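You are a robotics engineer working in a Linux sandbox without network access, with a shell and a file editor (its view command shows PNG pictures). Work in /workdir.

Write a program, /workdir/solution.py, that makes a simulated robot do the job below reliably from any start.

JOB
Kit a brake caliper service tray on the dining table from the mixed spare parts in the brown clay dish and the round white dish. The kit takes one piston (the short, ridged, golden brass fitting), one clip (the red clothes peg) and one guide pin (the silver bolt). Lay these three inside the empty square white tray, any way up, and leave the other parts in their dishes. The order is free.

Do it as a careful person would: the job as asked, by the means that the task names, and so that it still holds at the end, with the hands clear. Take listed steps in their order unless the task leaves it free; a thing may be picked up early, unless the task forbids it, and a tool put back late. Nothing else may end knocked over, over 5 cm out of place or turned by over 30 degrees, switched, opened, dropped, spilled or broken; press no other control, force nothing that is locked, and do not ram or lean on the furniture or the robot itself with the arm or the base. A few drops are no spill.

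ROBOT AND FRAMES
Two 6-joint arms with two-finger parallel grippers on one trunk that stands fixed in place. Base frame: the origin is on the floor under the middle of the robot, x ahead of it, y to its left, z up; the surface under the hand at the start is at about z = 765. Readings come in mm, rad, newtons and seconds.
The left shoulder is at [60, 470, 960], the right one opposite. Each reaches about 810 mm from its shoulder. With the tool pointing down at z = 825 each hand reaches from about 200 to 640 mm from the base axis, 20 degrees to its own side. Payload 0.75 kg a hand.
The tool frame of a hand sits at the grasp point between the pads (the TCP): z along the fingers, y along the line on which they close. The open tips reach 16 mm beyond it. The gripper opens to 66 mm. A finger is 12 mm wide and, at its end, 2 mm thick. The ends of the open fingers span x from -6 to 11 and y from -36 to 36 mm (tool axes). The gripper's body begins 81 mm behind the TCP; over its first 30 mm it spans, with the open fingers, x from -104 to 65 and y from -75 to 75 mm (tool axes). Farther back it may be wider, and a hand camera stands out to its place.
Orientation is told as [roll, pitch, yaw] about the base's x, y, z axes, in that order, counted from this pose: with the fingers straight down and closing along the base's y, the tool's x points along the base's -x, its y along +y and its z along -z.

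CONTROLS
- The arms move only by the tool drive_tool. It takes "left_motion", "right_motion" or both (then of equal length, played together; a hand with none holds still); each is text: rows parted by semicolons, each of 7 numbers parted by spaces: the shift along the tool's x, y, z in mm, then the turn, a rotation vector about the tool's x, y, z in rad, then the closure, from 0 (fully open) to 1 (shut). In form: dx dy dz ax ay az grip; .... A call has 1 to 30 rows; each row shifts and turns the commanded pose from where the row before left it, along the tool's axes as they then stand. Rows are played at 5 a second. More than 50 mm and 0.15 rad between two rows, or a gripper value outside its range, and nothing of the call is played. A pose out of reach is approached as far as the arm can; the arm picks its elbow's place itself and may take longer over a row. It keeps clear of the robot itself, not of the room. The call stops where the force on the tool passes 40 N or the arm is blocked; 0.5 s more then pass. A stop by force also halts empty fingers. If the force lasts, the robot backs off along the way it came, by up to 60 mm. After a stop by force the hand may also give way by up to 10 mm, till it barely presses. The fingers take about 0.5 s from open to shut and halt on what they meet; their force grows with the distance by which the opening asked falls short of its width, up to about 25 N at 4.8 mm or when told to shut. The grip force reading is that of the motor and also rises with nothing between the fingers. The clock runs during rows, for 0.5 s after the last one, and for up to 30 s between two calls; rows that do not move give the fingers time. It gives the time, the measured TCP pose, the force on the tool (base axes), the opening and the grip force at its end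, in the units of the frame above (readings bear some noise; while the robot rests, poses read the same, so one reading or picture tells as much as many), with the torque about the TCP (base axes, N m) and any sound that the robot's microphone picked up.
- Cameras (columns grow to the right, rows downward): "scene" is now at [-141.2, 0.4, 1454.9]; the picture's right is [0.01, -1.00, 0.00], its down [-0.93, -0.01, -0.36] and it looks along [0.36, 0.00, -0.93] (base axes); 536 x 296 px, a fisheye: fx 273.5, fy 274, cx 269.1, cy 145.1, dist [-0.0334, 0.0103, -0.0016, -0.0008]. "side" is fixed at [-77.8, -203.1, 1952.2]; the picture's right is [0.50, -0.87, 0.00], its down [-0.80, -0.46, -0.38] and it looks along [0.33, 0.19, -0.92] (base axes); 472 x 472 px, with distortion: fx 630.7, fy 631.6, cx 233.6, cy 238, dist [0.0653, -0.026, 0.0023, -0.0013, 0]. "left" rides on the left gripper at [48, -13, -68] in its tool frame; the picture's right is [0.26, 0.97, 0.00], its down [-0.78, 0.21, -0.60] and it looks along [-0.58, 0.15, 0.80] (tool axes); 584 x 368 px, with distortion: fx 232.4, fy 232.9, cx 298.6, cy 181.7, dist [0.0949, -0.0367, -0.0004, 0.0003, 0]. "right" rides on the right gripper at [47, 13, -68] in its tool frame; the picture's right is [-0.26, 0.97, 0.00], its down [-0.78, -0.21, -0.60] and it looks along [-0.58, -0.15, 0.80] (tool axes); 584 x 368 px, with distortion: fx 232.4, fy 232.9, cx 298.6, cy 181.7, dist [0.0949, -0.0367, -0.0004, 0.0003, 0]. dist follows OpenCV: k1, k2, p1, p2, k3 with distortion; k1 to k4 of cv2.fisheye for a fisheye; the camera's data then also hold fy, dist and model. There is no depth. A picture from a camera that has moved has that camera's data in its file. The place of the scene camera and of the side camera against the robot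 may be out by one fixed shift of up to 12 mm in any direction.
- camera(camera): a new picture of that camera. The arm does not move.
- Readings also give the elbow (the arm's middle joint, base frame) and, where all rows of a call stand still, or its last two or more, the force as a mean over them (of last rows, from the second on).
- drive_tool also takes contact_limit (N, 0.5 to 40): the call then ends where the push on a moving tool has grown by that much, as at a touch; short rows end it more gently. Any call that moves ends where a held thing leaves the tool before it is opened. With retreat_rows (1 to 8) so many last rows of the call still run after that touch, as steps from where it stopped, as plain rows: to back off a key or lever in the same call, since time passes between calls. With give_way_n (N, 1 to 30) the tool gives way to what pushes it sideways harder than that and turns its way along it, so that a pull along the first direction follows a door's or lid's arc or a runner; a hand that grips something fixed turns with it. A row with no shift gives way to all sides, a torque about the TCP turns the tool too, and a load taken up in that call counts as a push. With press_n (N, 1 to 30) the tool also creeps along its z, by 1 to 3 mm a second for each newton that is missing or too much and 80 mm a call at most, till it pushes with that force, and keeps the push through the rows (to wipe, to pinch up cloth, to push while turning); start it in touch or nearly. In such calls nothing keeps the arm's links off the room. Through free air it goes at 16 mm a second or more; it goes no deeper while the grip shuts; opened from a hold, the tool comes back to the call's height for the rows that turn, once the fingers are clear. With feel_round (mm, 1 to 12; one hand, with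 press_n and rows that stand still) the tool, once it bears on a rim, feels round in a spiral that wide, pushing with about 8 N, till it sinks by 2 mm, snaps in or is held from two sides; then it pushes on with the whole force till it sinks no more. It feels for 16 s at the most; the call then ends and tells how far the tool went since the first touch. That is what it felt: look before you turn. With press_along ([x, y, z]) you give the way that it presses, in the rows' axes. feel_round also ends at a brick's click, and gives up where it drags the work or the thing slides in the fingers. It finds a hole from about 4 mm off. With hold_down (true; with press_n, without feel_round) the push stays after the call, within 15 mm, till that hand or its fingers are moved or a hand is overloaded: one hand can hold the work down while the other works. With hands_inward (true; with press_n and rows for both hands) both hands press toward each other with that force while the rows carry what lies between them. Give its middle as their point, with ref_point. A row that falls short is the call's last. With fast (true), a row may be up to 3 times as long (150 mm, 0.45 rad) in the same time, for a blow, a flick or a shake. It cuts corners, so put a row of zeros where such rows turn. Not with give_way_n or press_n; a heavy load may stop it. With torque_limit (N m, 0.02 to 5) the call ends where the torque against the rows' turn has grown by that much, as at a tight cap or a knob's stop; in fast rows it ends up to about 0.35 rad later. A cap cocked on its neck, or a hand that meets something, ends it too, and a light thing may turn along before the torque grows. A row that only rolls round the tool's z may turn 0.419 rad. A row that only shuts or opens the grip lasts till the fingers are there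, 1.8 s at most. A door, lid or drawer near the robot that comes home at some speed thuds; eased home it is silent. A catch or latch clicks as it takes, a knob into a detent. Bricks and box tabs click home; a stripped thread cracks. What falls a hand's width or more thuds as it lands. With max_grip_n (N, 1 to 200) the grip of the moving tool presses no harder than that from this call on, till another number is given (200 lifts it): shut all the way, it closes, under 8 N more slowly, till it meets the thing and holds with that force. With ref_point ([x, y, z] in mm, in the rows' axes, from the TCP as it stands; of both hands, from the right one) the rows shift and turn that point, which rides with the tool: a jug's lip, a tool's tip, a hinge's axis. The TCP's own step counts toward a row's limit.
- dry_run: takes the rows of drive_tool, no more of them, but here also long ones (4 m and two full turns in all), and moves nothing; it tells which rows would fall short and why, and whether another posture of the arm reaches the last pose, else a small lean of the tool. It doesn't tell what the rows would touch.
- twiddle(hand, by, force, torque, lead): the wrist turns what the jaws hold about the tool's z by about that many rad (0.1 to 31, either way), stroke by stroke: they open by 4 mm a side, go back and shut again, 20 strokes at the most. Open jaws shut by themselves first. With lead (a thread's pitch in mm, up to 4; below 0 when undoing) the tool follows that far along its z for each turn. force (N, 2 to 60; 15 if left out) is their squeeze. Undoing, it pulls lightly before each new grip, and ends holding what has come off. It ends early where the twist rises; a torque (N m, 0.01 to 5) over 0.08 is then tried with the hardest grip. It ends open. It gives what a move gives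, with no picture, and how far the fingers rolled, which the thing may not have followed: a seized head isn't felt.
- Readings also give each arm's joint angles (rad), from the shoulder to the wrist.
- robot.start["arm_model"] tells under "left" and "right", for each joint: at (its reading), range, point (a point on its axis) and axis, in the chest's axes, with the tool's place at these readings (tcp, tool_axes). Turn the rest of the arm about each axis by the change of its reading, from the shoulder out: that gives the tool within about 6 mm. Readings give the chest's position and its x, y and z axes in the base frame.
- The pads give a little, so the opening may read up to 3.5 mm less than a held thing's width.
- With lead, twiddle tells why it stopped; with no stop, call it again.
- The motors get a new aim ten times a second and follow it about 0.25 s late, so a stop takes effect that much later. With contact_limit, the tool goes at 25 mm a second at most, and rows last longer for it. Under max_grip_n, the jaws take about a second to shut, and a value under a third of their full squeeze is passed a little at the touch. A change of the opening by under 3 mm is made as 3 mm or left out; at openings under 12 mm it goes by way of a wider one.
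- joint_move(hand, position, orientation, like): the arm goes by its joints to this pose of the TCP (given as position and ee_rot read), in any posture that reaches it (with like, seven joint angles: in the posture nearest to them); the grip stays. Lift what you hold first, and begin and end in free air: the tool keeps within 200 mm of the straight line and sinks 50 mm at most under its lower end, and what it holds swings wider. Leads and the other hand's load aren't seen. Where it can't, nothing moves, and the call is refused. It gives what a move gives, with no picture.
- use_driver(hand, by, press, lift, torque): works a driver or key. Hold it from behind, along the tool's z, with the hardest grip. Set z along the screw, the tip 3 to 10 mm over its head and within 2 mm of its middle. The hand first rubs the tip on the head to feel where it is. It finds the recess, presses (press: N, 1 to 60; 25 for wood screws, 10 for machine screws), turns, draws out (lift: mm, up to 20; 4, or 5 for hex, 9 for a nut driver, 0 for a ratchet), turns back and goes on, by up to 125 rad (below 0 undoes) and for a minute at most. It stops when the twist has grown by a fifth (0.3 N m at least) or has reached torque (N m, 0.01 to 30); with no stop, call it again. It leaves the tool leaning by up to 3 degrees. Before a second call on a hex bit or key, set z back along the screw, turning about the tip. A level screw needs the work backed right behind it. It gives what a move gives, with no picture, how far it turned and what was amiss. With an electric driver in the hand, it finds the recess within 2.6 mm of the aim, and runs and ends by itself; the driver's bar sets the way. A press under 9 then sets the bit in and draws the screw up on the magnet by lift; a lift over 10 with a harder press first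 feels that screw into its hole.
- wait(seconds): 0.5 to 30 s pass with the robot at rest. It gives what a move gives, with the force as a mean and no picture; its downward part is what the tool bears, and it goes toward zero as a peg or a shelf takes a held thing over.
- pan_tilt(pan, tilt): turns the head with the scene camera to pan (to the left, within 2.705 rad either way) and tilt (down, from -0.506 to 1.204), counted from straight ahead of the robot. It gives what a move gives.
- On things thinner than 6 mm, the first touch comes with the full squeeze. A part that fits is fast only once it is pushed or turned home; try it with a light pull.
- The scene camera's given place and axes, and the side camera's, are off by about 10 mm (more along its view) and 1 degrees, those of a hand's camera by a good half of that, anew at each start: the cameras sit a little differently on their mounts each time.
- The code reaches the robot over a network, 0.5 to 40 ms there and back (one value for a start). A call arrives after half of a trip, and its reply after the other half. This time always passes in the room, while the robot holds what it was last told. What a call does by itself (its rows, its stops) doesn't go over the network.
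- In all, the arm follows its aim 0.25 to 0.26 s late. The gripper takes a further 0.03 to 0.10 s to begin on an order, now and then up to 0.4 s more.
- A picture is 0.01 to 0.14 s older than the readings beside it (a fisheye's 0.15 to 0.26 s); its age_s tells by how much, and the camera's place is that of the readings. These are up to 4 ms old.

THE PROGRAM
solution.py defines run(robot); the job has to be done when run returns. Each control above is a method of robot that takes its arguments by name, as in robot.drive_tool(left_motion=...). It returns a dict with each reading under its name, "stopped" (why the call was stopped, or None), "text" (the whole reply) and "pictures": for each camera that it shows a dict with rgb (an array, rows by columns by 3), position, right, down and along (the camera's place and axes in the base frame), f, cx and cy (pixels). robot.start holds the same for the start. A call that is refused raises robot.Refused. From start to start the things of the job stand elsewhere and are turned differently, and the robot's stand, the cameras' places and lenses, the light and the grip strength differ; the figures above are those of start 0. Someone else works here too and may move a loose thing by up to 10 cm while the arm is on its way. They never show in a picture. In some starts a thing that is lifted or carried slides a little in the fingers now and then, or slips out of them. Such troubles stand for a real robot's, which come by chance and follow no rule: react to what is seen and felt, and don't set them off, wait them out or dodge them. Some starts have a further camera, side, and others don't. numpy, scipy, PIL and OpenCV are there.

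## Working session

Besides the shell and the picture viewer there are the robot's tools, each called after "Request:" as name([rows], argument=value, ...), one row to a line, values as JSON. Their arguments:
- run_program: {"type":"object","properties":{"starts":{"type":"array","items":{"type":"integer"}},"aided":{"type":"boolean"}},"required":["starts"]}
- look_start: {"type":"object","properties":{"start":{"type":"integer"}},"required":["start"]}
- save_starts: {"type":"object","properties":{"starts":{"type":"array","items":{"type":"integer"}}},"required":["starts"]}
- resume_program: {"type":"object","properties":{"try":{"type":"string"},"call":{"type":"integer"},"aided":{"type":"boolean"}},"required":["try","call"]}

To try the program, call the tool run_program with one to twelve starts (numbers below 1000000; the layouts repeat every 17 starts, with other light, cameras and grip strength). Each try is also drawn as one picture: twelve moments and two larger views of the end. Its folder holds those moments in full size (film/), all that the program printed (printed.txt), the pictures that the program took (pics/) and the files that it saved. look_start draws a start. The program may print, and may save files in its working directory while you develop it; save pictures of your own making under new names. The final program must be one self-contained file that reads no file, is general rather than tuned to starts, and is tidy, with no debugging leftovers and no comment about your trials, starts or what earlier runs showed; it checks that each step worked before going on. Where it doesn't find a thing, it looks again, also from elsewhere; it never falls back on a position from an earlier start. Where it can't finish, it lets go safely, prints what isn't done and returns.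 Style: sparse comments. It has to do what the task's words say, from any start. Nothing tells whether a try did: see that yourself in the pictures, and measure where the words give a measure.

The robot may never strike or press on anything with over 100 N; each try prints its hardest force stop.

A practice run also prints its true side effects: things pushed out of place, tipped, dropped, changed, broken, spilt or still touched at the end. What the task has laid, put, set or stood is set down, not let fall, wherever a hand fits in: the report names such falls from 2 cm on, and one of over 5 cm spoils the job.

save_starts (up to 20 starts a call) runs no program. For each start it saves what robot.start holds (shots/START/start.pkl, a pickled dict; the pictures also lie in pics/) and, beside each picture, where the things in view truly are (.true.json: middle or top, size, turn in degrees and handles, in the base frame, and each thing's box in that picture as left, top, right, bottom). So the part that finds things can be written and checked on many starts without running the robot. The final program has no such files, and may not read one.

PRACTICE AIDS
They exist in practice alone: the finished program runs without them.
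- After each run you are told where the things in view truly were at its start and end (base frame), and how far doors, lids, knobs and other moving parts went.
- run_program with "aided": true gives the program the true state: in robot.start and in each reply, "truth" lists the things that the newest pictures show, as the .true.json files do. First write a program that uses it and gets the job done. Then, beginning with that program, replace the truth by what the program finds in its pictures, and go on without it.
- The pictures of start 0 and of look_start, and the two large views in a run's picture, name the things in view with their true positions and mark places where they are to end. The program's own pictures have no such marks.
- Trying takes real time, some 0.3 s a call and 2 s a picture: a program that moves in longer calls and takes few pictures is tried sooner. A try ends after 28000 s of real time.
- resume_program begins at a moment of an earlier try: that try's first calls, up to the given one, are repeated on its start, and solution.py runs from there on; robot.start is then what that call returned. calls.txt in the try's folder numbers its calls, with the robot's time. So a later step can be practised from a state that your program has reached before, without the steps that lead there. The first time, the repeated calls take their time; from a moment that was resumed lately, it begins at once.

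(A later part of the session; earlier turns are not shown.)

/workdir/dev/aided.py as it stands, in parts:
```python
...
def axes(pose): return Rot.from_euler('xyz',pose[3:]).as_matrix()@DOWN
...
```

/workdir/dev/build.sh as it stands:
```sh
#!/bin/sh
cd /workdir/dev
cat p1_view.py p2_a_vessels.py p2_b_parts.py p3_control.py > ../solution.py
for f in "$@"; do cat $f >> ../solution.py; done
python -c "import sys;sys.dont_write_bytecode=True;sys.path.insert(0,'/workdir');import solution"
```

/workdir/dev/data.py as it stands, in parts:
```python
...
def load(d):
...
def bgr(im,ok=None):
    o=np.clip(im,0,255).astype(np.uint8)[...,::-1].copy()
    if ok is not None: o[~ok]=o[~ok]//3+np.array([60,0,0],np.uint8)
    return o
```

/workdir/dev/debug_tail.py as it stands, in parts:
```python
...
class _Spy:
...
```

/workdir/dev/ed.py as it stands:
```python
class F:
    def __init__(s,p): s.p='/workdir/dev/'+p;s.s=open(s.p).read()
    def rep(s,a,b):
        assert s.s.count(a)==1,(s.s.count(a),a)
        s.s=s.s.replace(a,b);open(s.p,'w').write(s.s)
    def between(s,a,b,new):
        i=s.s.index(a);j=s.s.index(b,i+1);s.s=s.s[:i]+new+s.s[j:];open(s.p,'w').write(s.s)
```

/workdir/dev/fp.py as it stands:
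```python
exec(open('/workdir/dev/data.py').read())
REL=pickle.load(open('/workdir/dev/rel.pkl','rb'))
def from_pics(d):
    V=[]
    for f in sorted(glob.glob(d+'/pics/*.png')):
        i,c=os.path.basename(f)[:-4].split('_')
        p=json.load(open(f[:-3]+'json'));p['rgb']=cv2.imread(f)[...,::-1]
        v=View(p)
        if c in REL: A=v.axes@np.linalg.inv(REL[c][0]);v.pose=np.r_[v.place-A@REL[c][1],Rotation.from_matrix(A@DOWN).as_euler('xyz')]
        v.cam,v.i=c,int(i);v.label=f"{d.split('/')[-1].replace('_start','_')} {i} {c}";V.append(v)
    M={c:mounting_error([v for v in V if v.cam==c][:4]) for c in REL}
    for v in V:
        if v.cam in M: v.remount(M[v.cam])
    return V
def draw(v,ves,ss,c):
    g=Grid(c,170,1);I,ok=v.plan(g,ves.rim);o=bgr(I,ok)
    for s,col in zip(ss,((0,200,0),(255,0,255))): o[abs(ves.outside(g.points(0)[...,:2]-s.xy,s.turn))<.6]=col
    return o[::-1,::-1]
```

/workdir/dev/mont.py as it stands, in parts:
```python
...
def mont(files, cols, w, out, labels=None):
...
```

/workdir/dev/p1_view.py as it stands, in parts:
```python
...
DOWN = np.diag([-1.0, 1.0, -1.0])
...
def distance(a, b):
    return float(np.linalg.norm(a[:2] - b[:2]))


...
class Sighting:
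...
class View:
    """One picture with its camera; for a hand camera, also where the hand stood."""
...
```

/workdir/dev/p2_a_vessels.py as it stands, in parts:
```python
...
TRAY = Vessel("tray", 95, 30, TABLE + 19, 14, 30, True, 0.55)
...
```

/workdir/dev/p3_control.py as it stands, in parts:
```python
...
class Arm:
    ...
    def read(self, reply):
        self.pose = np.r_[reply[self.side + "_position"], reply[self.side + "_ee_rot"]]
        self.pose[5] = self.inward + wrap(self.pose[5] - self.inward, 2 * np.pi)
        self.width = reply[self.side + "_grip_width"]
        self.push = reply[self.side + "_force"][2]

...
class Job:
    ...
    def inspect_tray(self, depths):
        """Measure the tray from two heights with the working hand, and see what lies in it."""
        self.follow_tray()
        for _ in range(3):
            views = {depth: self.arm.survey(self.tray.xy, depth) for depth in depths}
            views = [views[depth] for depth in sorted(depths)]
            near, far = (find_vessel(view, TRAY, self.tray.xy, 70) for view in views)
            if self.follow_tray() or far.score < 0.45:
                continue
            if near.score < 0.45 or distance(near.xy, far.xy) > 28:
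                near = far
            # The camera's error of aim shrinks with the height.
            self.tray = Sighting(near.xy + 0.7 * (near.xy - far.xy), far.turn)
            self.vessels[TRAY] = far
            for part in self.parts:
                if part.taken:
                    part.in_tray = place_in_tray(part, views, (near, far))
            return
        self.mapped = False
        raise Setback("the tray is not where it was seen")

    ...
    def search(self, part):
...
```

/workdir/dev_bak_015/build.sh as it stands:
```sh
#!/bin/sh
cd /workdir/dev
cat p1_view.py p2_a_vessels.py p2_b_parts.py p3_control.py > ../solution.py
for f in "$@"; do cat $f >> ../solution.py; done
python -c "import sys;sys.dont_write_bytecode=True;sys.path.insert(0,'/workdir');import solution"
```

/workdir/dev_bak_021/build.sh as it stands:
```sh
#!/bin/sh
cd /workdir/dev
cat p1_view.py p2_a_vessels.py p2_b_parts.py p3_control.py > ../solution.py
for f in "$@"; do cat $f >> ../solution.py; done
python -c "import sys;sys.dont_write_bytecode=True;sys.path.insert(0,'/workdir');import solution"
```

View /workdir/runs/023_start423/film.png

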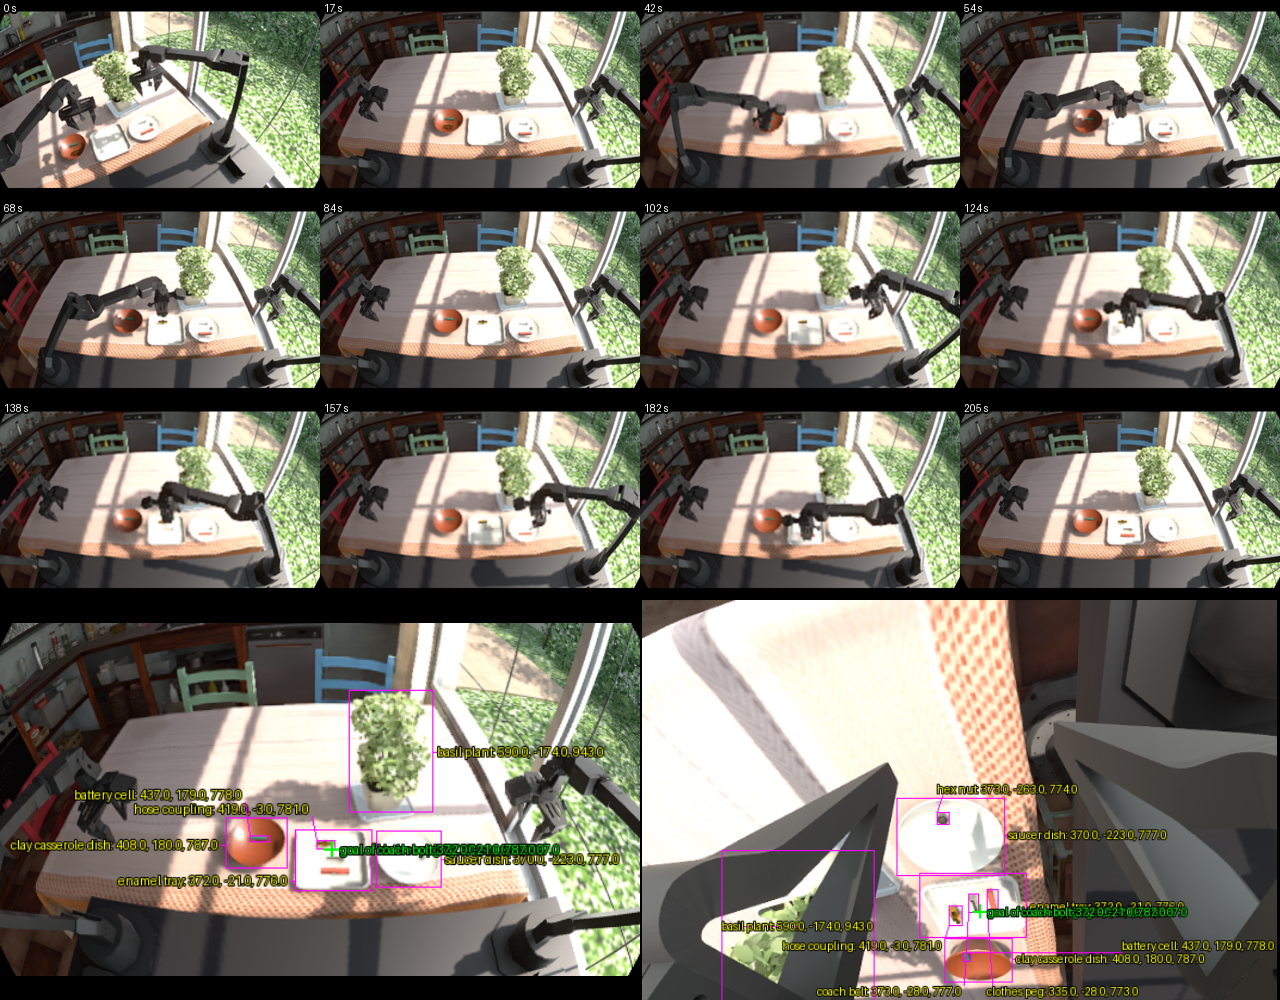

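```bash
cd /workdir/dev; cat > sp.py <<'E'
exec(open('/workdir/dev/fp.py').read())
def truth(n):
    T={}
    for k in (n%17,n%17+17):
        for f in glob.glob(f'/workdir/shots/{k}/pics/*.true.json'):
            for t in json.load(open(f))['things']: T[t['name']]=t
    return T
print(truth(0)['basil plant'])
seen={};out=[]
for d in sorted(glob.glob('/workdir/runs/0*'))+glob.glob('/workdir/shots/*'):
    n=int(re.search(r'(\d+)$',d)[1])
    if n in seen or not os.path.exists(d+'/pics/000_left.json'): continue
    seen[n]=1;T=truth(n)
    if 'basil plant' not in T: continue
    pl=np.array(T['basil plant']['centre'])
    for c in REL:
        p=json.load(open(f'{d}/pics/000_{c}.json'));p['rgb']=np.zeros((2,2,3),np.uint8);v=View(p)
        A=v.axes@np.linalg.inv(REL[c][0]);pos=v.place-A@REL[c][1];e=Rotation.from_matrix(A@DOWN).as_euler('xyz',degrees=True)
        out.append((distance(pos,pl),n,n%17,c,pos.round(),e.round(),pl))
out.sort(key=lambda o:o[0])
for o in out[:22]: print(round(o[0]),*o[1:])
print([o[1:] for o in out if o[1]==423])
P=np.array([o[4] for o in out]);print(P.min(0),P.max(0))
E
python sp.py
```

```text
{'name': 'basil plant', 'centre': [592.0, -173.0, 943.0], 'size': [207.0, 204.0, 346.0], 'yaw': -82.0, 'tilt': 0, 'foot_top_z': [770.0, 1116.0], 'box': [-7, 274, 50, 345]}
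184 217 13 right [ 448. -321.  984.] [-0.  1.  0.] [ 592. -206.  943.]
185 417 9 right [ 427. -225.  985.] [-1.  0.  0.] [ 592. -141.  943.]
205 15 15 right [ 437. -311.  993.] [-0.  1.  0.] [ 592. -176.  943.]
212 11 11 right [ 433. -401. 1051.] [-1.  0.  0.] [ 592. -261.  943.]
214 24 7 right [ 408. -335.  990.] [-0.  0.  0.] [ 592. -226.  943.]
214 30 13 right [ 411. -321. 1003.] [-0.  1.  0.] [ 592. -206.  943.]
220 423 15 right [ 396. -274.  994.] [-0.  1.  0.] [ 592. -176.  943.]
224 19 2 right [ 387. -157.  979.] [-1.  0.  0.] [592. -66. 943.]
225 415 7 right [ 372. -270.  992.] [-1.  0.  0.] [ 592. -226.  943.]
227 17 0 right [ 367. -201. 1008.] [-1.  0.  0.] [ 592. -173.  943.]
228 12 12 right [ 395. -263.  997.] [-1.  1.  0.] [ 592. -148.  943.]
229 4004 9 right [ 369. -196. 1030.] [-1.  0.  0.] [ 592. -141.  943.]
230 206 2 right [ 384. -164.  985.] [-1.  0.  0.] [592. -66. 943.]
230 13 13 right [ 374. -280. 1040.] [-0.  1.  0.] [ 592. -206.  943.]
230 408 0 right [ 404. -306. 1014.] [-1.  0.  0.] [ 592. -173.  943.]
230 3003 11 right [ 396. -382. 1034.] [-1.  0.  0.] [ 592. -261.  943.]
231 211 7 right [ 445. -405. 1059.] [-0.  1.  0.] [ 592. -226.  943.]
232 34 0 right [ 363. -208. 1018.] [-1.  0.  0.] [ 592. -173.  943.]
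234 28 11 right [ 420. -420. 1073.] [-1.  1.  0.] [ 592. -261.  943.]
235 115 13 right [ 363. -258. 1075.] [-1.  1.  0.] [ 592. -206.  943.]
236 219 15 right [ 414. -331. 1015.] [-0.  1.  0.] [ 592. -176.  943.]
236 420 12 right [ 364. -207. 1041.] [-1.  0.  0.] [ 592. -148.  943.]
[(423, 15, 'right', array([ 396., -274.,  994.]), array([-0.,  1.,  0.]), array([ 592., -176.,  943.])), (423, 15, 'left', array([351.,  44., 995.]), array([ 1.,  1., -0.]), array([ 592., -176.,  943.]))]
[ 261. -447.  956.] [ 461.  717. 1089.]
```

```bash
cd /workdir/dev; python - <<'E'
from ed import F
c=F('p3_control.py')
c.rep('''            if near.score < 0.45 or distance(near.xy, far.xy) > 28:
                near = far
            # The camera's error of aim shrinks with the height.
            self.tray = Sighting(near.xy + 0.7 * (near.xy - far.xy), far.turn)
            self.vessels[TRAY] = far
''','''            if near.score < 0.45 or distance(near.xy, far.xy) > 15:
                near = far
            # The camera's error of aim shrinks with the height.
            xy = near.xy + 0.6 * (near.xy - far.xy)
            if self.tray_from_head and distance(self.tray_from_head.xy, xy) < 55:
                xy += 0.3 * (self.tray_from_head.xy - xy)
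            self.tray, self.vessels[TRAY] = Sighting(xy, far.turn), far
''')
E
cat > plant_tail.py <<'E'

_g=_Spy.__getattr__
_PL=[]
def _g2(s,n):
    f=_g(s,n)
    def h(**k):
        r=f(**k)
        for t in r.get('truth',[]):
            if t['name']=='basil plant' and (not _PL or _PL[-1]!=(t['centre'],t['yaw'],t['tilt'])):
                _PL.append((t['centre'],t['yaw'],t['tilt']));print('PLANT',len(_LOG),_PL[-1])
        return r
    return h
_Spy.__getattr__=_g2
E
./build.sh debug_tail.py plant_tail.py
```

```text
(no output)
```

Request:
run_program(starts=[423,450], aided=true)

```text
start 423: the program ran to its end; ended at 185 s after 128 calls; force stops 0; side effects: none; picture: runs/024_start423/film.png
truly, at the start (base frame, mm): hose coupling middle [385.0, 177.0, 782.0], turned -90.0 degrees; enamel tray middle [370.0, -23.0, 776.0], turned -90.0 degrees; clothes peg middle [340.0, -223.0, 773.0], turned -90.0 degrees; coach bolt middle [405.0, -223.0, 777.0], turned -90.0 degrees; hex nut middle [373.0, -263.0, 774.0], turned -90.0 degrees; clothes peg jaw middle [340.0, -228.0, 781.0], turned to -0.0 degrees (shut 0.0, open 11.0); saucer dish middle [370.0, -223.0, 777.0], turned -90.0 degrees; basil plant middle [592.0, -176.0, 943.0], turned -82.0 degrees; clay casserole dish middle [410.0, 177.0, 787.0], turned -90.0 degrees; battery cell middle [440.0, 177.0, 778.0], turned -90.0 degrees; plant saucer middle [595.0, -178.0, 774.0], turned -82.0 degrees
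truly, at the end (base frame, mm): hose coupling middle [411.0, -6.0, 781.0], turned -89.0 degrees; enamel tray middle [371.0, -23.0, 776.0], turned -90.0 degrees; clothes peg middle [323.0, -32.0, 773.0], turned -91.0 degrees; coach bolt middle [364.0, -28.0, 777.0], turned -92.0 degrees; hex nut middle [373.0, -263.0, 774.0], turned -90.0 degrees; saucer dish middle [370.0, -223.0, 777.0], turned -90.0 degrees; clay casserole dish middle [407.0, 180.0, 787.0], turned -91.0 degrees; battery cell middle [437.0, 179.0, 778.0], turned -91.0 degrees; basil plant middle [592.0, -176.0, 943.0], turned -82.0 degrees
truly, parts that move: clothes peg jaw turns from 0 (shut) to 11 (open) degrees: -0 at the start, -0 to -0 on the way, -0 at the end
PLANT 1 ([592.0, -176.0, 943.0], -82.0, 0)
PLANT 69 ([591.0, -176.0, 943.0], -82.0, 0)
PLANT 81 ([590.0, -177.0, 943.0], -82.0, 0)
PLANT 82 ([591.0, -176.0, 943.0], -82.0, 0)
PLANT 105 ([592.0, -176.0, 943.0], -82.0, 0)
PLANT 106 ([591.0, -176.0, 943.0], -82.0, 0)
PLANT 108 ([592.0, -176.0, 943.0], -82.0, 0)
PLANT 115 ([591.0, -176.0, 943.0], -82.0, 0)
PLANT 116 ([592.0, -176.0, 943.0], -82.0, 0)
The piston, the clip and the guide pin lie in the tray.

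start 450: the program ran to its end; ended at 162 s after 125 calls; force stops 0; side effects: none; picture: runs/024_start450/film.png
truly, at the start (base frame, mm): hose coupling middle [385.0, 389.0, 782.0], turned -90.0 degrees; enamel tray middle [370.0, 189.0, 776.0], turned -90.0 degrees; clothes peg middle [340.0, -11.0, 773.0], turned -90.0 degrees; coach bolt middle [405.0, -11.0, 777.0], turned -90.0 degrees; clothes peg jaw middle [340.0, -16.0, 781.0], turned to -0.0 degrees (shut 0.0, open 11.0); saucer dish middle [370.0, -11.0, 777.0], turned -90.0 degrees; hex nut middle [373.0, -51.0, 774.0], turned -90.0 degrees; basil plant middle [592.0, 37.0, 943.0], turned -82.0 degrees; clay casserole dish middle [410.0, 389.0, 787.0], turned -90.0 degrees; battery cell middle [440.0, 389.0, 778.0], turned -90.0 degrees; plant saucer middle [595.0, 35.0, 774.0], turned -82.0 degrees
truly, at the end (base frame, mm): hose coupling middle [418.0, 216.0, 781.0], turned -90.0 degrees; enamel tray middle [370.0, 188.0, 776.0], turned -90.0 degrees; clothes peg middle [328.0, 194.0, 773.0], turned -87.0 degrees; coach bolt middle [368.0, 200.0, 777.0], turned -90.0 degrees; clay casserole dish middle [405.0, 388.0, 787.0], turned -91.0 degrees; battery cell middle [435.0, 387.0, 778.0], turned -91.0 degrees; clothes peg jaw middle [328.0, 189.0, 781.0], turned to -0.0 degrees (shut 0.0, open 11.0)
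truly, parts that move: clothes peg jaw turns from 0 (shut) to 11 (open) degrees: -0 at the start, -0 to -0 on the way, -0 at the end
PLANT 1 ([592.0, 37.0, 943.0], -82.0, 0)
PLANT 100 ([592.0, 38.0, 943.0], -82.0, 0)
PLANT 115 ([592.0, 37.0, 943.0], -82.0, 0)
The piston, the clip and the guide pin lie in the tray.
```

```bash
cd /workdir/runs/024_start423; grep -E "^(5[0-9]|6[0-9]|7[0-9]|8[0-3]|10[4-9]|11[4-6]) +(left|right)" notes.txt | cut -c1-150
```

```text
51     right 13 rows at [ 336.  -105.2 1012.6   -0.1    0.1   90. ] bias [-0.6  3.7 -2.1] F [-9.0, -14.1, -5.9] w 66.0
53     right 5 rows at [352.3 -57.9 904.1   0.1   0.5  89.9] bias [-0.4  2.6 -3.6] F [-9.8, -14.4, -0.3] w 66.0
56     right 9 rows at [ 331.3 -288.4  965.9    0.3    0.4   90.2] bias [-3.9 -4.1  4.6] F [10.0, 7.3, 0.1] w 66.0
58     right 4 rows at [ 395.8 -242.3  893.2   -2.     0.    87.1] bias [ 1.4  2.3 -0.8] F [-9.6, -8.7, 1.2] w 66.0
60     right 5 rows at [ 404.9 -226.1  831.6   -2.     0.    87.5] bias [-0.2  1.3 -3.9] F [-7.9, -6.8, 3.9] w 42.0
62     right 2 rows at [ 404.3 -222.   824.1   -2.4    0.    87.8] bias [-1.2  1.3 -4.4] F [-4.4, -5.1, 4.4] w 32.0
63     right 2 rows at [ 406.5 -220.2  815.5   -2.8   -0.3   87.9] bias [-4.1 -0.4 -5.8] F [2.1, -0.2, 5.5] w 32.0
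64     right 2 rows at [ 404.8 -221.2  805.3   -2.8   -0.3   87.9] bias [-4.7 -0.7 -5.6] F [2.8, 0.8, 7.4] w 32.0
65     right 2 rows at [ 404.2 -221.6  796.1   -2.8   -0.4   87.9] bias [-5.1 -0.8 -6.4] F [2.8, 1.9, 5.4] w 32.0
66     right 1 rows at [ 403.7 -221.8  791.5   -2.8   -0.3   87.8] bias [-5.3 -0.8 -5.8] F [2.2, 1.1, 5.3] w 32.0
67     right 1 rows at [ 403.3 -221.8  790.    -2.8   -0.3   87.8] bias [-5.2 -0.9 -6.6] F [3.1, 0.8, 4.8] w 32.0
68     right 1 rows at [ 402.6 -221.3  789.5   -2.6   -0.5   87.9] bias [-4.5 -1.4 -6.1] F [-0.1, -0.2, 7.0] w 12.9
69     right 2 rows at [ 400.6 -223.5  792.5   -1.5    0.7   87.7] bias [2.4 4.3 6.9] F [-5.4, -3.5, -4.8] w 12.9
71     right 3 rows at [ 401.  -223.8  816.1   -1.     1.2   87.7] bias [ 2.   4.6 12.3] F [-0.3, -0.9, -8.8] w 12.9
72     right 1 rows at [ 401.4 -223.8  821.7   -1.     1.3   87.7] bias [ 1.6  4.6 12.2] F [-0.2, -1.4, -8.5] w 12.9
73     right 13 rows at [365.7 -31.5 835.1  -0.5   0.2  87.2] bias [-3.   3.2 -1.1] F [-11.5, -17.5, 0.6] w 12.9
75     right 2 rows at [363.5 -28.4 826.3  -0.3   0.4  87.2] bias [-2.9  2.3 -2.3] F [-5.0, -9.0, 3.7] w 12.9
76     right 2 rows at [364.5 -26.2 819.6  -0.6  -0.1  87.2] bias [-4.5  0.1 -5.6] F [2.0, 3.5, 6.5] w 12.9
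77     right 2 rows at [363.  -28.  809.6  -0.6  -0.1  87.2] bias [-4.2  0.4 -5.6] F [3.2, 2.3, 5.1] w 12.9
78     right 2 rows at [362.9 -28.3 799.8  -0.6  -0.1  87.3] bias [-4.3  0.5 -5.8] F [2.3, 2.9, 4.7] w 12.9
79     right 1 rows at [363.  -28.2 796.1  -0.6  -0.1  87.3] bias [-4.6  0.3 -6.1] F [2.4, 2.5, 5.1] w 12.9
80     right 1 rows at [362.8 -28.6 791.7  -0.5   0.   87.3] bias [-4.6  0.7 -5.7] F [1.2, 1.0, 4.2] w 12.9
81     right 1 rows at [362.6 -28.1 791.1  -0.6  -0.1  87.3] bias [-4.4  0.3 -6.3] F [0.3, -0.6, 5.4] w 12.9
82     right 1 rows at [363.9 -28.2 791.1  -0.8  -0.1  87.3] bias [-5.7  0.4 -6.3] F [-0.9, -0.8, -1.6] w 24.8
83     right 2 rows at [364.7 -25.5 801.   -0.4   0.3  87.2] bias [-3.1  2.7 -0.2] F [-9.7, -16.7, 1.4] w 24.8
104     right 1 rows at [ 338.7 -219.8  789.3   -2.2   -0.2   88. ] bias [-0.6  0.3 -4.6] F [-6.7, -4.5, 5.3] w 29.9
105     right 1 rows at [ 339.7 -220.2  788.3   -2.5   -0.1   88.1] bias [-1.6  0.7 -3.6] F [-3.7, -3.6, 3.9] w 10.5
106     right 2 rows at [ 340.9 -219.6  793.2   -1.6    0.8   88. ] bias [1.7 4.1 7.5] F [-2.7, -2.5, -8.5] w 10.5
108     right 2 rows at [ 341.3 -219.6  817.9   -1.4    1.2   88. ] bias [1.3 4.1 9.7] F [-1.7, -1.5, -9.1] w 10.4
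109     right 12 rows at [325.5 -33.8 830.3  -0.8   0.   87.1] bias [-2.7  3.8 -1. ] F [-8.5, -16.9, 0.6] w 10.4
114     right 2 rows at [322.9 -28.9 795.2  -0.9  -0.2  87.2] bias [-3.5 -1.4 -5.7] F [2.1, 4.5, 5.4] w 10.4
115     right 1 rows at [322.5 -29.1 790.7  -0.9  -0.3  87.2] bias [-3.1 -2.  -5.2] F [0.6, 2.8, 4.9] w 10.4
116     right 1 rows at [322.4 -29.5 789.7  -0.9  -0.4  87.2] bias [-2.8 -2.2 -5.8] F [4.5, 8.8, 7.5] w 10.4
```

```bash
cd /workdir/dev; ./build.sh; awk 'length>100' ../solution.py; wc -l ../solution.py; grep -n "open(\|pickle\|truth\|_LOG" ../solution.py; grep -n "#" ../solution.py
```

```text
982 ../solution.py
9:# Lengths are in mm. A pose is [x, y, z, roll, pitch, yaw] of the TCP in the base frame.
380:        # In shade, steel is as bright as what it lies on, and only a dark outline shows.
557:                # At long reach the joints' friction alone can read as a large sideways force.
747:            # The camera's error of aim shrinks with the height.
827:        # A coloured part that stands on end or is half hidden is known by a piece of it.
837:            # Only a piece of it shows, so its middle is known better from before.
844:        # A faint match from close by counts only after a second look from higher up.
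914:            # A part taken up from where it fell may hang askew.
```

Request:
run_program(starts=[510,511,512,513,514,515,516,517,518,519,520,521])

```text
start 510: the program ran to its end; ended at 183 s after 128 calls; force stops 0; side effects: none; picture: runs/025_start510/film.png
truly, at the start (base frame, mm): hose coupling middle [385.0, 180.0, 782.0], turned -90.0 degrees; enamel tray middle [362.0, -14.0, 777.0], turned -7.0 degrees; clothes peg middle [340.0, -220.0, 773.0], turned -90.0 degrees; coach bolt middle [405.0, -220.0, 777.0], turned -90.0 degrees; clay casserole dish middle [410.0, 180.0, 787.0], turned -90.0 degrees; battery cell middle [440.0, 180.0, 778.0], turned -90.0 degrees; clothes peg jaw middle [340.0, -225.0, 781.0], turned to -0.0 degrees (shut 0.0, open 11.0); saucer dish middle [370.0, -220.0, 777.0], turned -90.0 degrees; hex nut middle [373.0, -260.0, 774.0], turned -90.0 degrees; basil plant middle [592.0, -173.0, 943.0], turned -82.0 degrees; plant saucer middle [595.0, -175.0, 774.0], turned -82.0 degrees
truly, at the end (base frame, mm): hose coupling middle [396.0, 5.0, 781.0], turned -96.0 degrees; enamel tray middle [363.0, -14.0, 776.0], turned -7.0 degrees; clothes peg middle [306.0, -17.0, 774.0], turned -98.0 degrees; coach bolt middle [344.0, -15.0, 778.0], turned -98.0 degrees; hex nut middle [372.0, -260.0, 774.0], turned -90.0 degrees; saucer dish middle [370.0, -221.0, 777.0], turned -90.0 degrees; clay casserole dish middle [409.0, 180.0, 787.0], turned -91.0 degrees; battery cell middle [438.0, 180.0, 778.0], turned -91.0 degrees; basil plant middle [592.0, -173.0, 943.0], turned -82.0 degrees
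truly, parts that move: clothes peg jaw turns from 0 (shut) to 11 (open) degrees: -0 at the start, -0 to -0 on the way, -0 at the end
The piston, the clip and the guide pin lie in the tray.

start 511: the program ran to its end; ended at 196 s after 140 calls; force stops 0; side effects: none; picture: runs/025_start511/film.png
truly, at the start (base frame, mm): hose coupling middle [547.0, 250.0, 782.0], turned -90.0 degrees; enamel tray middle [530.0, 62.0, 776.0], turned 93.0 degrees; clothes peg middle [502.0, -150.0, 773.0], turned -90.0 degrees; coach bolt middle [567.0, -150.0, 777.0], turned -90.0 degrees; clothes peg jaw middle [502.0, -155.0, 781.0], turned to -0.0 degrees (shut 0.0, open 11.0); saucer dish middle [532.0, -150.0, 777.0], turned -90.0 degrees; hex nut middle [535.0, -190.0, 774.0], turned -90.0 degrees; clay casserole dish middle [572.0, 250.0, 787.0], turned -90.0 degrees; battery cell middle [602.0, 250.0, 778.0], turned -90.0 degrees
truly, at the end (base frame, mm): hose coupling middle [581.0, 86.0, 781.0], turned -87.0 degrees; enamel tray middle [530.0, 62.0, 776.0], turned 92.0 degrees; clothes peg middle [503.0, 65.0, 773.0], turned -92.0 degrees; coach bolt middle [542.0, 68.0, 777.0], turned -94.0 degrees; clay casserole dish middle [573.0, 249.0, 787.0], turned -90.0 degrees; hex nut middle [535.0, -190.0, 774.0], turned -90.0 degrees; battery cell middle [603.0, 250.0, 778.0], turned -90.0 degrees
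truly, parts that move: clothes peg jaw turns from 0 (shut) to 11 (open) degrees: -0 at the start, -0 to -0 on the way, -0 at the end
The piston, the clip and the guide pin lie in the tray.

start 512: the program ran to its end; ended at 182 s after 129 calls; force stops 0; side effects: none; picture: runs/025_start512/film.png
truly, at the start (base frame, mm): hose coupling middle [385.0, 286.0, 782.0], turned -90.0 degrees; enamel tray middle [363.0, 90.0, 776.0], turned -174.0 degrees; clothes peg middle [340.0, -114.0, 773.0], turned -90.0 degrees; coach bolt middle [405.0, -114.0, 777.0], turned -90.0 degrees; clay casserole dish middle [410.0, 286.0, 787.0], turned -90.0 degrees; clothes peg jaw middle [340.0, -119.0, 781.0], turned to -0.0 degrees (shut 0.0, open 11.0); battery cell middle [440.0, 286.0, 778.0], turned -90.0 degrees; hex nut middle [373.0, -154.0, 774.0], turned -90.0 degrees; saucer dish middle [370.0, -114.0, 777.0], turned -90.0 degrees; basil plant middle [592.0, -66.0, 943.0], turned -82.0 degrees; plant saucer middle [595.0, -68.0, 774.0], turned -82.0 degrees
truly, at the end (base frame, mm): hose coupling middle [409.0, 101.0, 781.0], turned -83.0 degrees; enamel tray middle [362.0, 90.0, 776.0], turned -173.0 degrees; clothes peg middle [338.0, 87.0, 773.0], turned -83.0 degrees; coach bolt middle [372.0, 86.0, 777.0], turned -84.0 degrees; clay casserole dish middle [411.0, 286.0, 787.0], turned -90.0 degrees; battery cell middle [441.0, 286.0, 778.0], turned -90.0 degrees; hex nut middle [373.0, -155.0, 774.0], turned -89.0 degrees; saucer dish middle [370.0, -115.0, 777.0], turned -89.0 degrees; clothes peg jaw middle [338.0, 82.0, 781.0], turned to -0.0 degrees (shut 0.0, open 11.0)
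truly, parts that move: clothes peg jaw turns from 0 (shut) to 11 (open) degrees: -0 at the start, -0 to -0 on the way, -0 at the end
The piston, the clip and the guide pin lie in the tray.

start 513: the program ran to its end; ended at 188 s after 134 calls; force stops 0; side effects: none; picture: runs/025_start513/film.png
truly, at the start (base frame, mm): hose coupling middle [434.0, 250.0, 782.0], turned -90.0 degrees; enamel tray middle [419.0, 50.0, 776.0], turned -90.0 degrees; clothes peg middle [389.0, -150.0, 773.0], turned -90.0 degrees; coach bolt middle [454.0, -150.0, 777.0], turned -90.0 degrees; clothes peg jaw middle [389.0, -155.0, 781.0], turned to -0.0 degrees (shut 0.0, open 11.0); saucer dish middle [419.0, -150.0, 777.0], turned -90.0 degrees; hex nut middle [422.0, -190.0, 774.0], turned -90.0 degrees; clay casserole dish middle [459.0, 250.0, 787.0], turned -90.0 degrees; battery cell middle [489.0, 250.0, 778.0], turned -90.0 degrees; basil plant middle [641.0, -103.0, 943.0], turned -82.0 degrees; plant saucer middle [644.0, -105.0, 774.0], turned -82.0 degrees
truly, at the end (base frame, mm): hose coupling middle [458.0, 70.0, 781.0], turned -90.0 degrees; enamel tray middle [419.0, 50.0, 776.0], turned -90.0 degrees; clothes peg middle [380.0, 56.0, 773.0], turned -91.0 degrees; coach bolt middle [416.0, 53.0, 777.0], turned -91.0 degrees; clay casserole dish middle [458.0, 250.0, 787.0], turned -90.0 degrees; battery cell middle [488.0, 250.0, 778.0], turned -90.0 degrees; hex nut middle [422.0, -190.0, 774.0], turned -89.0 degrees; saucer dish middle [419.0, -151.0, 777.0], turned -90.0 degrees
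truly, parts that move: clothes peg jaw turns from 0 (shut) to 11 (open) degrees: -0 at the start, -0 to -0 on the way, -0 at the end
The piston, the clip and the guide pin lie in the tray.

start 514: the program ran to its end; ended at 174 s after 125 calls; force stops 0; side effects: none; picture: runs/025_start514/film.png
truly, at the start (base frame, mm): hose coupling middle [385.0, 347.0, 782.0], turned -90.0 degrees; enamel tray middle [370.0, 147.0, 776.0], turned -90.0 degrees; clothes peg middle [340.0, -53.0, 773.0], turned -90.0 degrees; coach bolt middle [405.0, -53.0, 777.0], turned -90.0 degrees; clothes peg jaw middle [340.0, -58.0, 781.0], turned to -0.0 degrees (shut 0.0, open 11.0); saucer dish middle [370.0, -53.0, 777.0], turned -90.0 degrees; hex nut middle [373.0, -93.0, 774.0], turned -90.0 degrees; basil plant middle [592.0, -5.0, 943.0], turned -82.0 degrees; plant saucer middle [595.0, -7.0, 774.0], turned -82.0 degrees; clay casserole dish middle [410.0, 347.0, 787.0], turned -90.0 degrees; battery cell middle [440.0, 347.0, 778.0], turned -90.0 degrees
truly, at the end (base frame, mm): hose coupling middle [415.0, 155.0, 781.0], turned -91.0 degrees; enamel tray middle [370.0, 147.0, 776.0], turned -90.0 degrees; clothes peg middle [334.0, 153.0, 773.0], turned -90.0 degrees; coach bolt middle [375.0, 155.0, 777.0], turned -90.0 degrees; clay casserole dish middle [410.0, 347.0, 787.0], turned -90.0 degrees; battery cell middle [440.0, 347.0, 778.0], turned -90.0 degrees; clothes peg jaw middle [334.0, 148.0, 781.0], turned to -0.0 degrees (shut 0.0, open 11.0); hex nut middle [373.0, -93.0, 774.0], turned -90.0 degrees
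truly, parts that move: clothes peg jaw turns from 0 (shut) to 11 (open) degrees: -0 at the start, -0 to -0 on the way, -0 at the end
The piston, the clip and the guide pin lie in the tray.

start 515: the program ran to its end; ended at 171 s after 124 calls; force stops 0; side effects: none; picture: runs/025_start515/film.png
truly, at the start (base frame, mm): hose coupling middle [385.0, 380.0, 782.0], turned -90.0 degrees; enamel tray middle [370.0, 180.0, 776.0], turned -90.0 degrees; clothes peg middle [340.0, -20.0, 773.0], turned -90.0 degrees; coach bolt middle [405.0, -20.0, 777.0], turned -90.0 degrees; clothes peg jaw middle [340.0, -25.0, 781.0], turned to -0.0 degrees (shut 0.0, open 11.0); saucer dish middle [370.0, -20.0, 777.0], turned -90.0 degrees; hex nut middle [373.0, -60.0, 774.0], turned -90.0 degrees; clay casserole dish middle [410.0, 380.0, 787.0], turned -90.0 degrees; battery cell middle [440.0, 380.0, 778.0], turned -90.0 degrees; basil plant middle [592.0, 27.0, 943.0], turned -82.0 degrees; plant saucer middle [595.0, 25.0, 774.0], turned -82.0 degrees; woven tablecloth middle [703.0, 277.0, 717.0], its own corners [[128.0, 974.0, 464.0], [230.0, -577.0, 532.0], [1236.0, -541.0, 530.0], [1203.0, 1015.0, 472.0]], 63% lying open
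truly, at the end (base frame, mm): hose coupling middle [409.0, 195.0, 781.0], turned -90.0 degrees; enamel tray middle [370.0, 180.0, 776.0], turned -90.0 degrees; clothes peg middle [320.0, 185.0, 773.0], turned -91.0 degrees; coach bolt middle [361.0, 191.0, 777.0], turned -90.0 degrees; clay casserole dish middle [410.0, 380.0, 787.0], turned -90.0 degrees; battery cell middle [440.0, 380.0, 778.0], turned -90.0 degrees; clothes peg jaw middle [320.0, 179.0, 781.0], turned to -0.0 degrees (shut 0.0, open 11.0)
truly, parts that move: clothes peg jaw turns from 0 (shut) to 11 (open) degrees: -0 at the start, -0 to -0 on the way, -0 at the end
The piston, the clip and the guide pin lie in the tray.

start 516: the program ran to its end; ended at 185 s after 132 calls; force stops 0; side effects: none; picture: runs/025_start516/film.png
truly, at the start (base frame, mm): hose coupling middle [385.0, 283.0, 782.0], turned -90.0 degrees; enamel tray middle [370.0, 83.0, 776.0], turned -90.0 degrees; clothes peg middle [340.0, -117.0, 773.0], turned -90.0 degrees; coach bolt middle [405.0, -117.0, 777.0], turned -90.0 degrees; clothes peg jaw middle [340.0, -122.0, 781.0], turned to -0.0 degrees (shut 0.0, open 11.0); saucer dish middle [370.0, -117.0, 777.0], turned -90.0 degrees; hex nut middle [373.0, -157.0, 774.0], turned -90.0 degrees; clay casserole dish middle [410.0, 283.0, 787.0], turned -90.0 degrees; battery cell middle [440.0, 283.0, 778.0], turned -90.0 degrees; basil plant middle [592.0, -70.0, 943.0], turned -82.0 degrees; plant saucer middle [595.0, -72.0, 774.0], turned -82.0 degrees
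truly, at the end (base frame, mm): hose coupling middle [417.0, 99.0, 781.0], turned -89.0 degrees; enamel tray middle [370.0, 83.0, 776.0], turned -90.0 degrees; clothes peg middle [330.0, 71.0, 773.0], turned -89.0 degrees; coach bolt middle [374.0, 72.0, 777.0], turned -91.0 degrees; clay casserole dish middle [410.0, 283.0, 787.0], turned -90.0 degrees; battery cell middle [440.0, 283.0, 778.0], turned -90.0 degrees; hex nut middle [373.0, -157.0, 774.0], turned -90.0 degrees; saucer dish middle [370.0, -117.0, 777.0], turned -90.0 degrees; clothes peg jaw middle [330.0, 65.0, 781.0], turned to -0.0 degrees (shut 0.0, open 11.0)
truly, parts that move: clothes peg jaw turns from 0 (shut) to 11 (open) degrees: -0 at the start, -0 to -0 on the way, -0 at the end
The piston, the clip and the guide pin lie in the tray.

start 517: the program ran to its end; ended at 189 s after 128 calls; force stops 0; side effects: none; picture: runs/025_start517/film.png
truly, at the start (base frame, mm): hose coupling middle [385.0, 127.0, 782.0], turned -90.0 degrees; enamel tray middle [370.0, -73.0, 776.0], turned -90.0 degrees; clothes peg middle [340.0, -273.0, 773.0], turned -90.0 degrees; coach bolt middle [405.0, -273.0, 777.0], turned -90.0 degrees; clay casserole dish middle [410.0, 127.0, 787.0], turned -90.0 degrees; battery cell middle [440.0, 127.0, 778.0], turned -90.0 degrees; hex nut middle [373.0, -313.0, 774.0], turned -90.0 degrees; clothes peg jaw middle [340.0, -278.0, 781.0], turned to -0.0 degrees (shut 0.0, open 11.0); saucer dish middle [370.0, -273.0, 777.0], turned -90.0 degrees; basil plant middle [592.0, -226.0, 943.0], turned -82.0 degrees; plant saucer middle [595.0, -228.0, 774.0], turned -82.0 degrees
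truly, at the end (base frame, mm): hose coupling middle [411.0, -47.0, 781.0], turned -88.0 degrees; enamel tray middle [370.0, -73.0, 776.0], turned -90.0 degrees; clothes peg middle [334.0, -79.0, 773.0], turned -92.0 degrees; coach bolt middle [369.0, -78.0, 777.0], turned -91.0 degrees; hex nut middle [373.0, -313.0, 774.0], turned -89.0 degrees; saucer dish middle [370.0, -273.0, 777.0], turned -89.0 degrees; basil plant middle [592.0, -226.0, 943.0], turned -82.0 degrees; clay casserole dish middle [409.0, 127.0, 787.0], turned -90.0 degrees; battery cell middle [439.0, 127.0, 778.0], turned -90.0 degrees; clothes peg jaw middle [334.0, -84.0, 781.0], turned to -0.0 degrees (shut 0.0, open 11.0)
truly, parts that move: clothes peg jaw turns from 0 (shut) to 11 (open) degrees: -0 at the start, -0 to -0 on the way, -0 at the end
The piston, the clip and the guide pin lie in the tray.

start 518: the program ran to its end; ended at 197 s after 147 calls; force stops 0; side effects: none; picture: runs/025_start518/film.png
truly, at the start (base frame, mm): hose coupling middle [385.0, 389.0, 782.0], turned -90.0 degrees; enamel tray middle [370.0, 189.0, 776.0], turned -90.0 degrees; clothes peg middle [340.0, -11.0, 773.0], turned -90.0 degrees; coach bolt middle [405.0, -11.0, 777.0], turned -90.0 degrees; clothes peg jaw middle [340.0, -16.0, 781.0], turned to -0.0 degrees (shut 0.0, open 11.0); saucer dish middle [370.0, -11.0, 777.0], turned -90.0 degrees; hex nut middle [373.0, -51.0, 774.0], turned -90.0 degrees; basil plant middle [592.0, 37.0, 943.0], turned -82.0 degrees; clay casserole dish middle [410.0, 389.0, 787.0], turned -90.0 degrees; battery cell middle [440.0, 389.0, 778.0], turned -90.0 degrees; plant saucer middle [595.0, 35.0, 774.0], turned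 -82.0 degrees
truly, at the end (base frame, mm): hose coupling middle [416.0, 201.0, 781.0], turned -87.0 degrees; enamel tray middle [370.0, 189.0, 776.0], turned -90.0 degrees; clothes peg middle [329.0, 186.0, 773.0], turned -87.0 degrees; coach bolt middle [366.0, 199.0, 777.0], turned -86.0 degrees; clay casserole dish middle [410.0, 389.0, 787.0], turned -90.0 degrees; battery cell middle [440.0, 389.0, 778.0], turned -90.0 degrees; clothes peg jaw middle [330.0, 181.0, 781.0], turned to -0.0 degrees (shut 0.0, open 11.0)
truly, parts that move: clothes peg jaw turns from 0 (shut) to 11 (open) degrees: -0 at the start, -0 to -0 on the way, -0 at the end
The piston, the clip and the guide pin lie in the tray.

start 519: the program ran to its end; ended at 186 s after 133 calls; force stops 0; side effects: none; picture: runs/025_start519/film.png
truly, at the start (base frame, mm): hose coupling middle [385.0, 212.0, 782.0], turned -90.0 degrees; enamel tray middle [370.0, 12.0, 776.0], turned -90.0 degrees; clothes peg middle [340.0, -188.0, 773.0], turned -90.0 degrees; coach bolt middle [405.0, -188.0, 777.0], turned -90.0 degrees; clay casserole dish middle [410.0, 212.0, 787.0], turned -90.0 degrees; battery cell middle [440.0, 212.0, 778.0], turned -90.0 degrees; clothes peg jaw middle [340.0, -193.0, 781.0], turned to -0.0 degrees (shut 0.0, open 11.0); saucer dish middle [370.0, -188.0, 777.0], turned -90.0 degrees; hex nut middle [373.0, -228.0, 774.0], turned -90.0 degrees; basil plant middle [592.0, -141.0, 943.0], turned -82.0 degrees; plant saucer middle [595.0, -143.0, 774.0], turned -82.0 degrees
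truly, at the end (base frame, mm): hose coupling middle [409.0, 41.0, 781.0], turned -90.0 degrees; enamel tray middle [371.0, 13.0, 776.0], turned -90.0 degrees; clothes peg middle [329.0, 16.0, 773.0], turned -89.0 degrees; coach bolt middle [365.0, 17.0, 777.0], turned -89.0 degrees; hex nut middle [373.0, -228.0, 774.0], turned -89.0 degrees; clay casserole dish middle [410.0, 212.0, 787.0], turned -90.0 degrees; saucer dish middle [370.0, -188.0, 777.0], turned -89.0 degrees; battery cell middle [440.0, 212.0, 778.0], turned -90.0 degrees
truly, parts that move: clothes peg jaw turns from 0 (shut) to 11 (open) degrees: -0 at the start, -0 to -0 on the way, -0 at the end
The piston, the clip and the guide pin lie in the tray.

start 520: the program ran to its end; ended at 189 s after 133 calls; force stops 0; side effects: none; picture: runs/025_start520/film.png
truly, at the start (base frame, mm): hose coupling middle [501.0, 250.0, 782.0], turned -90.0 degrees; enamel tray middle [486.0, 50.0, 776.0], turned -90.0 degrees; clothes peg middle [456.0, -150.0, 773.0], turned -90.0 degrees; coach bolt middle [521.0, -150.0, 777.0], turned -90.0 degrees; clothes peg jaw middle [456.0, -155.0, 781.0], turned to -0.0 degrees (shut 0.0, open 11.0); saucer dish middle [486.0, -150.0, 777.0], turned -90.0 degrees; hex nut middle [489.0, -190.0, 774.0], turned -90.0 degrees; clay casserole dish middle [526.0, 250.0, 787.0], turned -90.0 degrees; battery cell middle [556.0, 250.0, 778.0], turned -90.0 degrees; basil plant middle [707.0, -103.0, 943.0], turned -82.0 degrees
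truly, at the end (base frame, mm): hose coupling middle [528.0, 65.0, 781.0], turned -90.0 degrees; enamel tray middle [487.0, 50.0, 776.0], turned -90.0 degrees; clothes peg middle [439.0, 44.0, 773.0], turned -92.0 degrees; coach bolt middle [481.0, 48.0, 777.0], turned -93.0 degrees; clay casserole dish middle [526.0, 250.0, 787.0], turned -90.0 degrees; hex nut middle [489.0, -190.0, 774.0], turned -90.0 degrees; battery cell middle [556.0, 250.0, 778.0], turned -90.0 degrees; saucer dish middle [486.0, -150.0, 777.0], turned -90.0 degrees
truly, parts that move: clothes peg jaw turns from 0 (shut) to 11 (open) degrees: -0 at the start, -0 to -0 on the way, -0 at the end
The piston, the clip and the guide pin lie in the tray.

start 521: the program ran to its end; ended at 184 s after 130 calls; force stops 0; side effects: none; picture: runs/025_start521/film.png
truly, at the start (base frame, mm): hose coupling middle [385.0, 92.0, 782.0], turned -90.0 degrees; enamel tray middle [370.0, -108.0, 776.0], turned -90.0 degrees; clothes peg middle [340.0, -308.0, 773.0], turned -90.0 degrees; coach bolt middle [405.0, -308.0, 777.0], turned -90.0 degrees; clay casserole dish middle [410.0, 92.0, 787.0], turned -90.0 degrees; battery cell middle [440.0, 92.0, 778.0], turned -90.0 degrees; clothes peg jaw middle [340.0, -313.0, 781.0], turned to -0.0 degrees (shut 0.0, open 11.0); hex nut middle [373.0, -348.0, 774.0], turned -90.0 degrees; saucer dish middle [370.0, -308.0, 777.0], turned -90.0 degrees; basil plant middle [592.0, -261.0, 943.0], turned -82.0 degrees; plant saucer middle [595.0, -263.0, 774.0], turned -82.0 degrees
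truly, at the end (base frame, mm): hose coupling middle [417.0, -121.0, 781.0], turned -88.0 degrees; enamel tray middle [369.0, -109.0, 776.0], turned -90.0 degrees; clothes peg middle [336.0, -119.0, 773.0], turned -90.0 degrees; coach bolt middle [375.0, -118.0, 777.0], turned -91.0 degrees; hex nut middle [373.0, -348.0, 774.0], turned -90.0 degrees; saucer dish middle [370.0, -308.0, 777.0], turned -90.0 degrees; basil plant middle [592.0, -261.0, 943.0], turned -82.0 degrees; clothes peg jaw middle [335.0, -124.0, 781.0], turned to -0.0 degrees (shut 0.0, open 11.0); plant saucer middle [595.0, -263.0, 774.0], turned -82.0 degrees; clay casserole dish middle [411.0, 93.0, 787.0], turned -90.0 degrees
truly, parts that move: clothes peg jaw turns from 0 (shut) to 11 (open) degrees: -0 at the start, -0 to -0 on the way, -0 at the end
The piston, the clip and the guide pin lie in the tray.
```

```bash
cd /workdir/runs/025_start518; awk '{printf "%s", substr($4,1,1)}' calls.txt; echo; awk '{printf "%s", substr($4,1,1)}' ../023_start433/calls.txt; echo; cd /workdir/dev; cat > v518.py <<'E'
exec(open('/workdir/dev/fp.py').read())
V=[v for v in from_pics('/workdir/runs/'+sys.argv[1]) if v.cam in REL and v.i>0]
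mont([bgr(v.rgb) for v in V],5,380,'m.png',[f"{v.i} {v.pose[:3].round()}" for v in V])
E
python v518.py 025_start518
```

```text
ddpwccdcdccdcdcdcddddddddcddcdddddddddddcdcdccdcdcdcddddddddcddddcdddddddddddddcdcdccdcdcdcdddccdcdccdcdcdcdddcdcddddddddddcddddcdddddddddddcdcdccd
ddpwccdcdccdcdcdcdddddddcddcdddddddddddcdcdccdcdcdcdddddddcddddcdddddddddddddcdcdccdcdcdcdddddddcddddcdddddddddddcdcdccd
```

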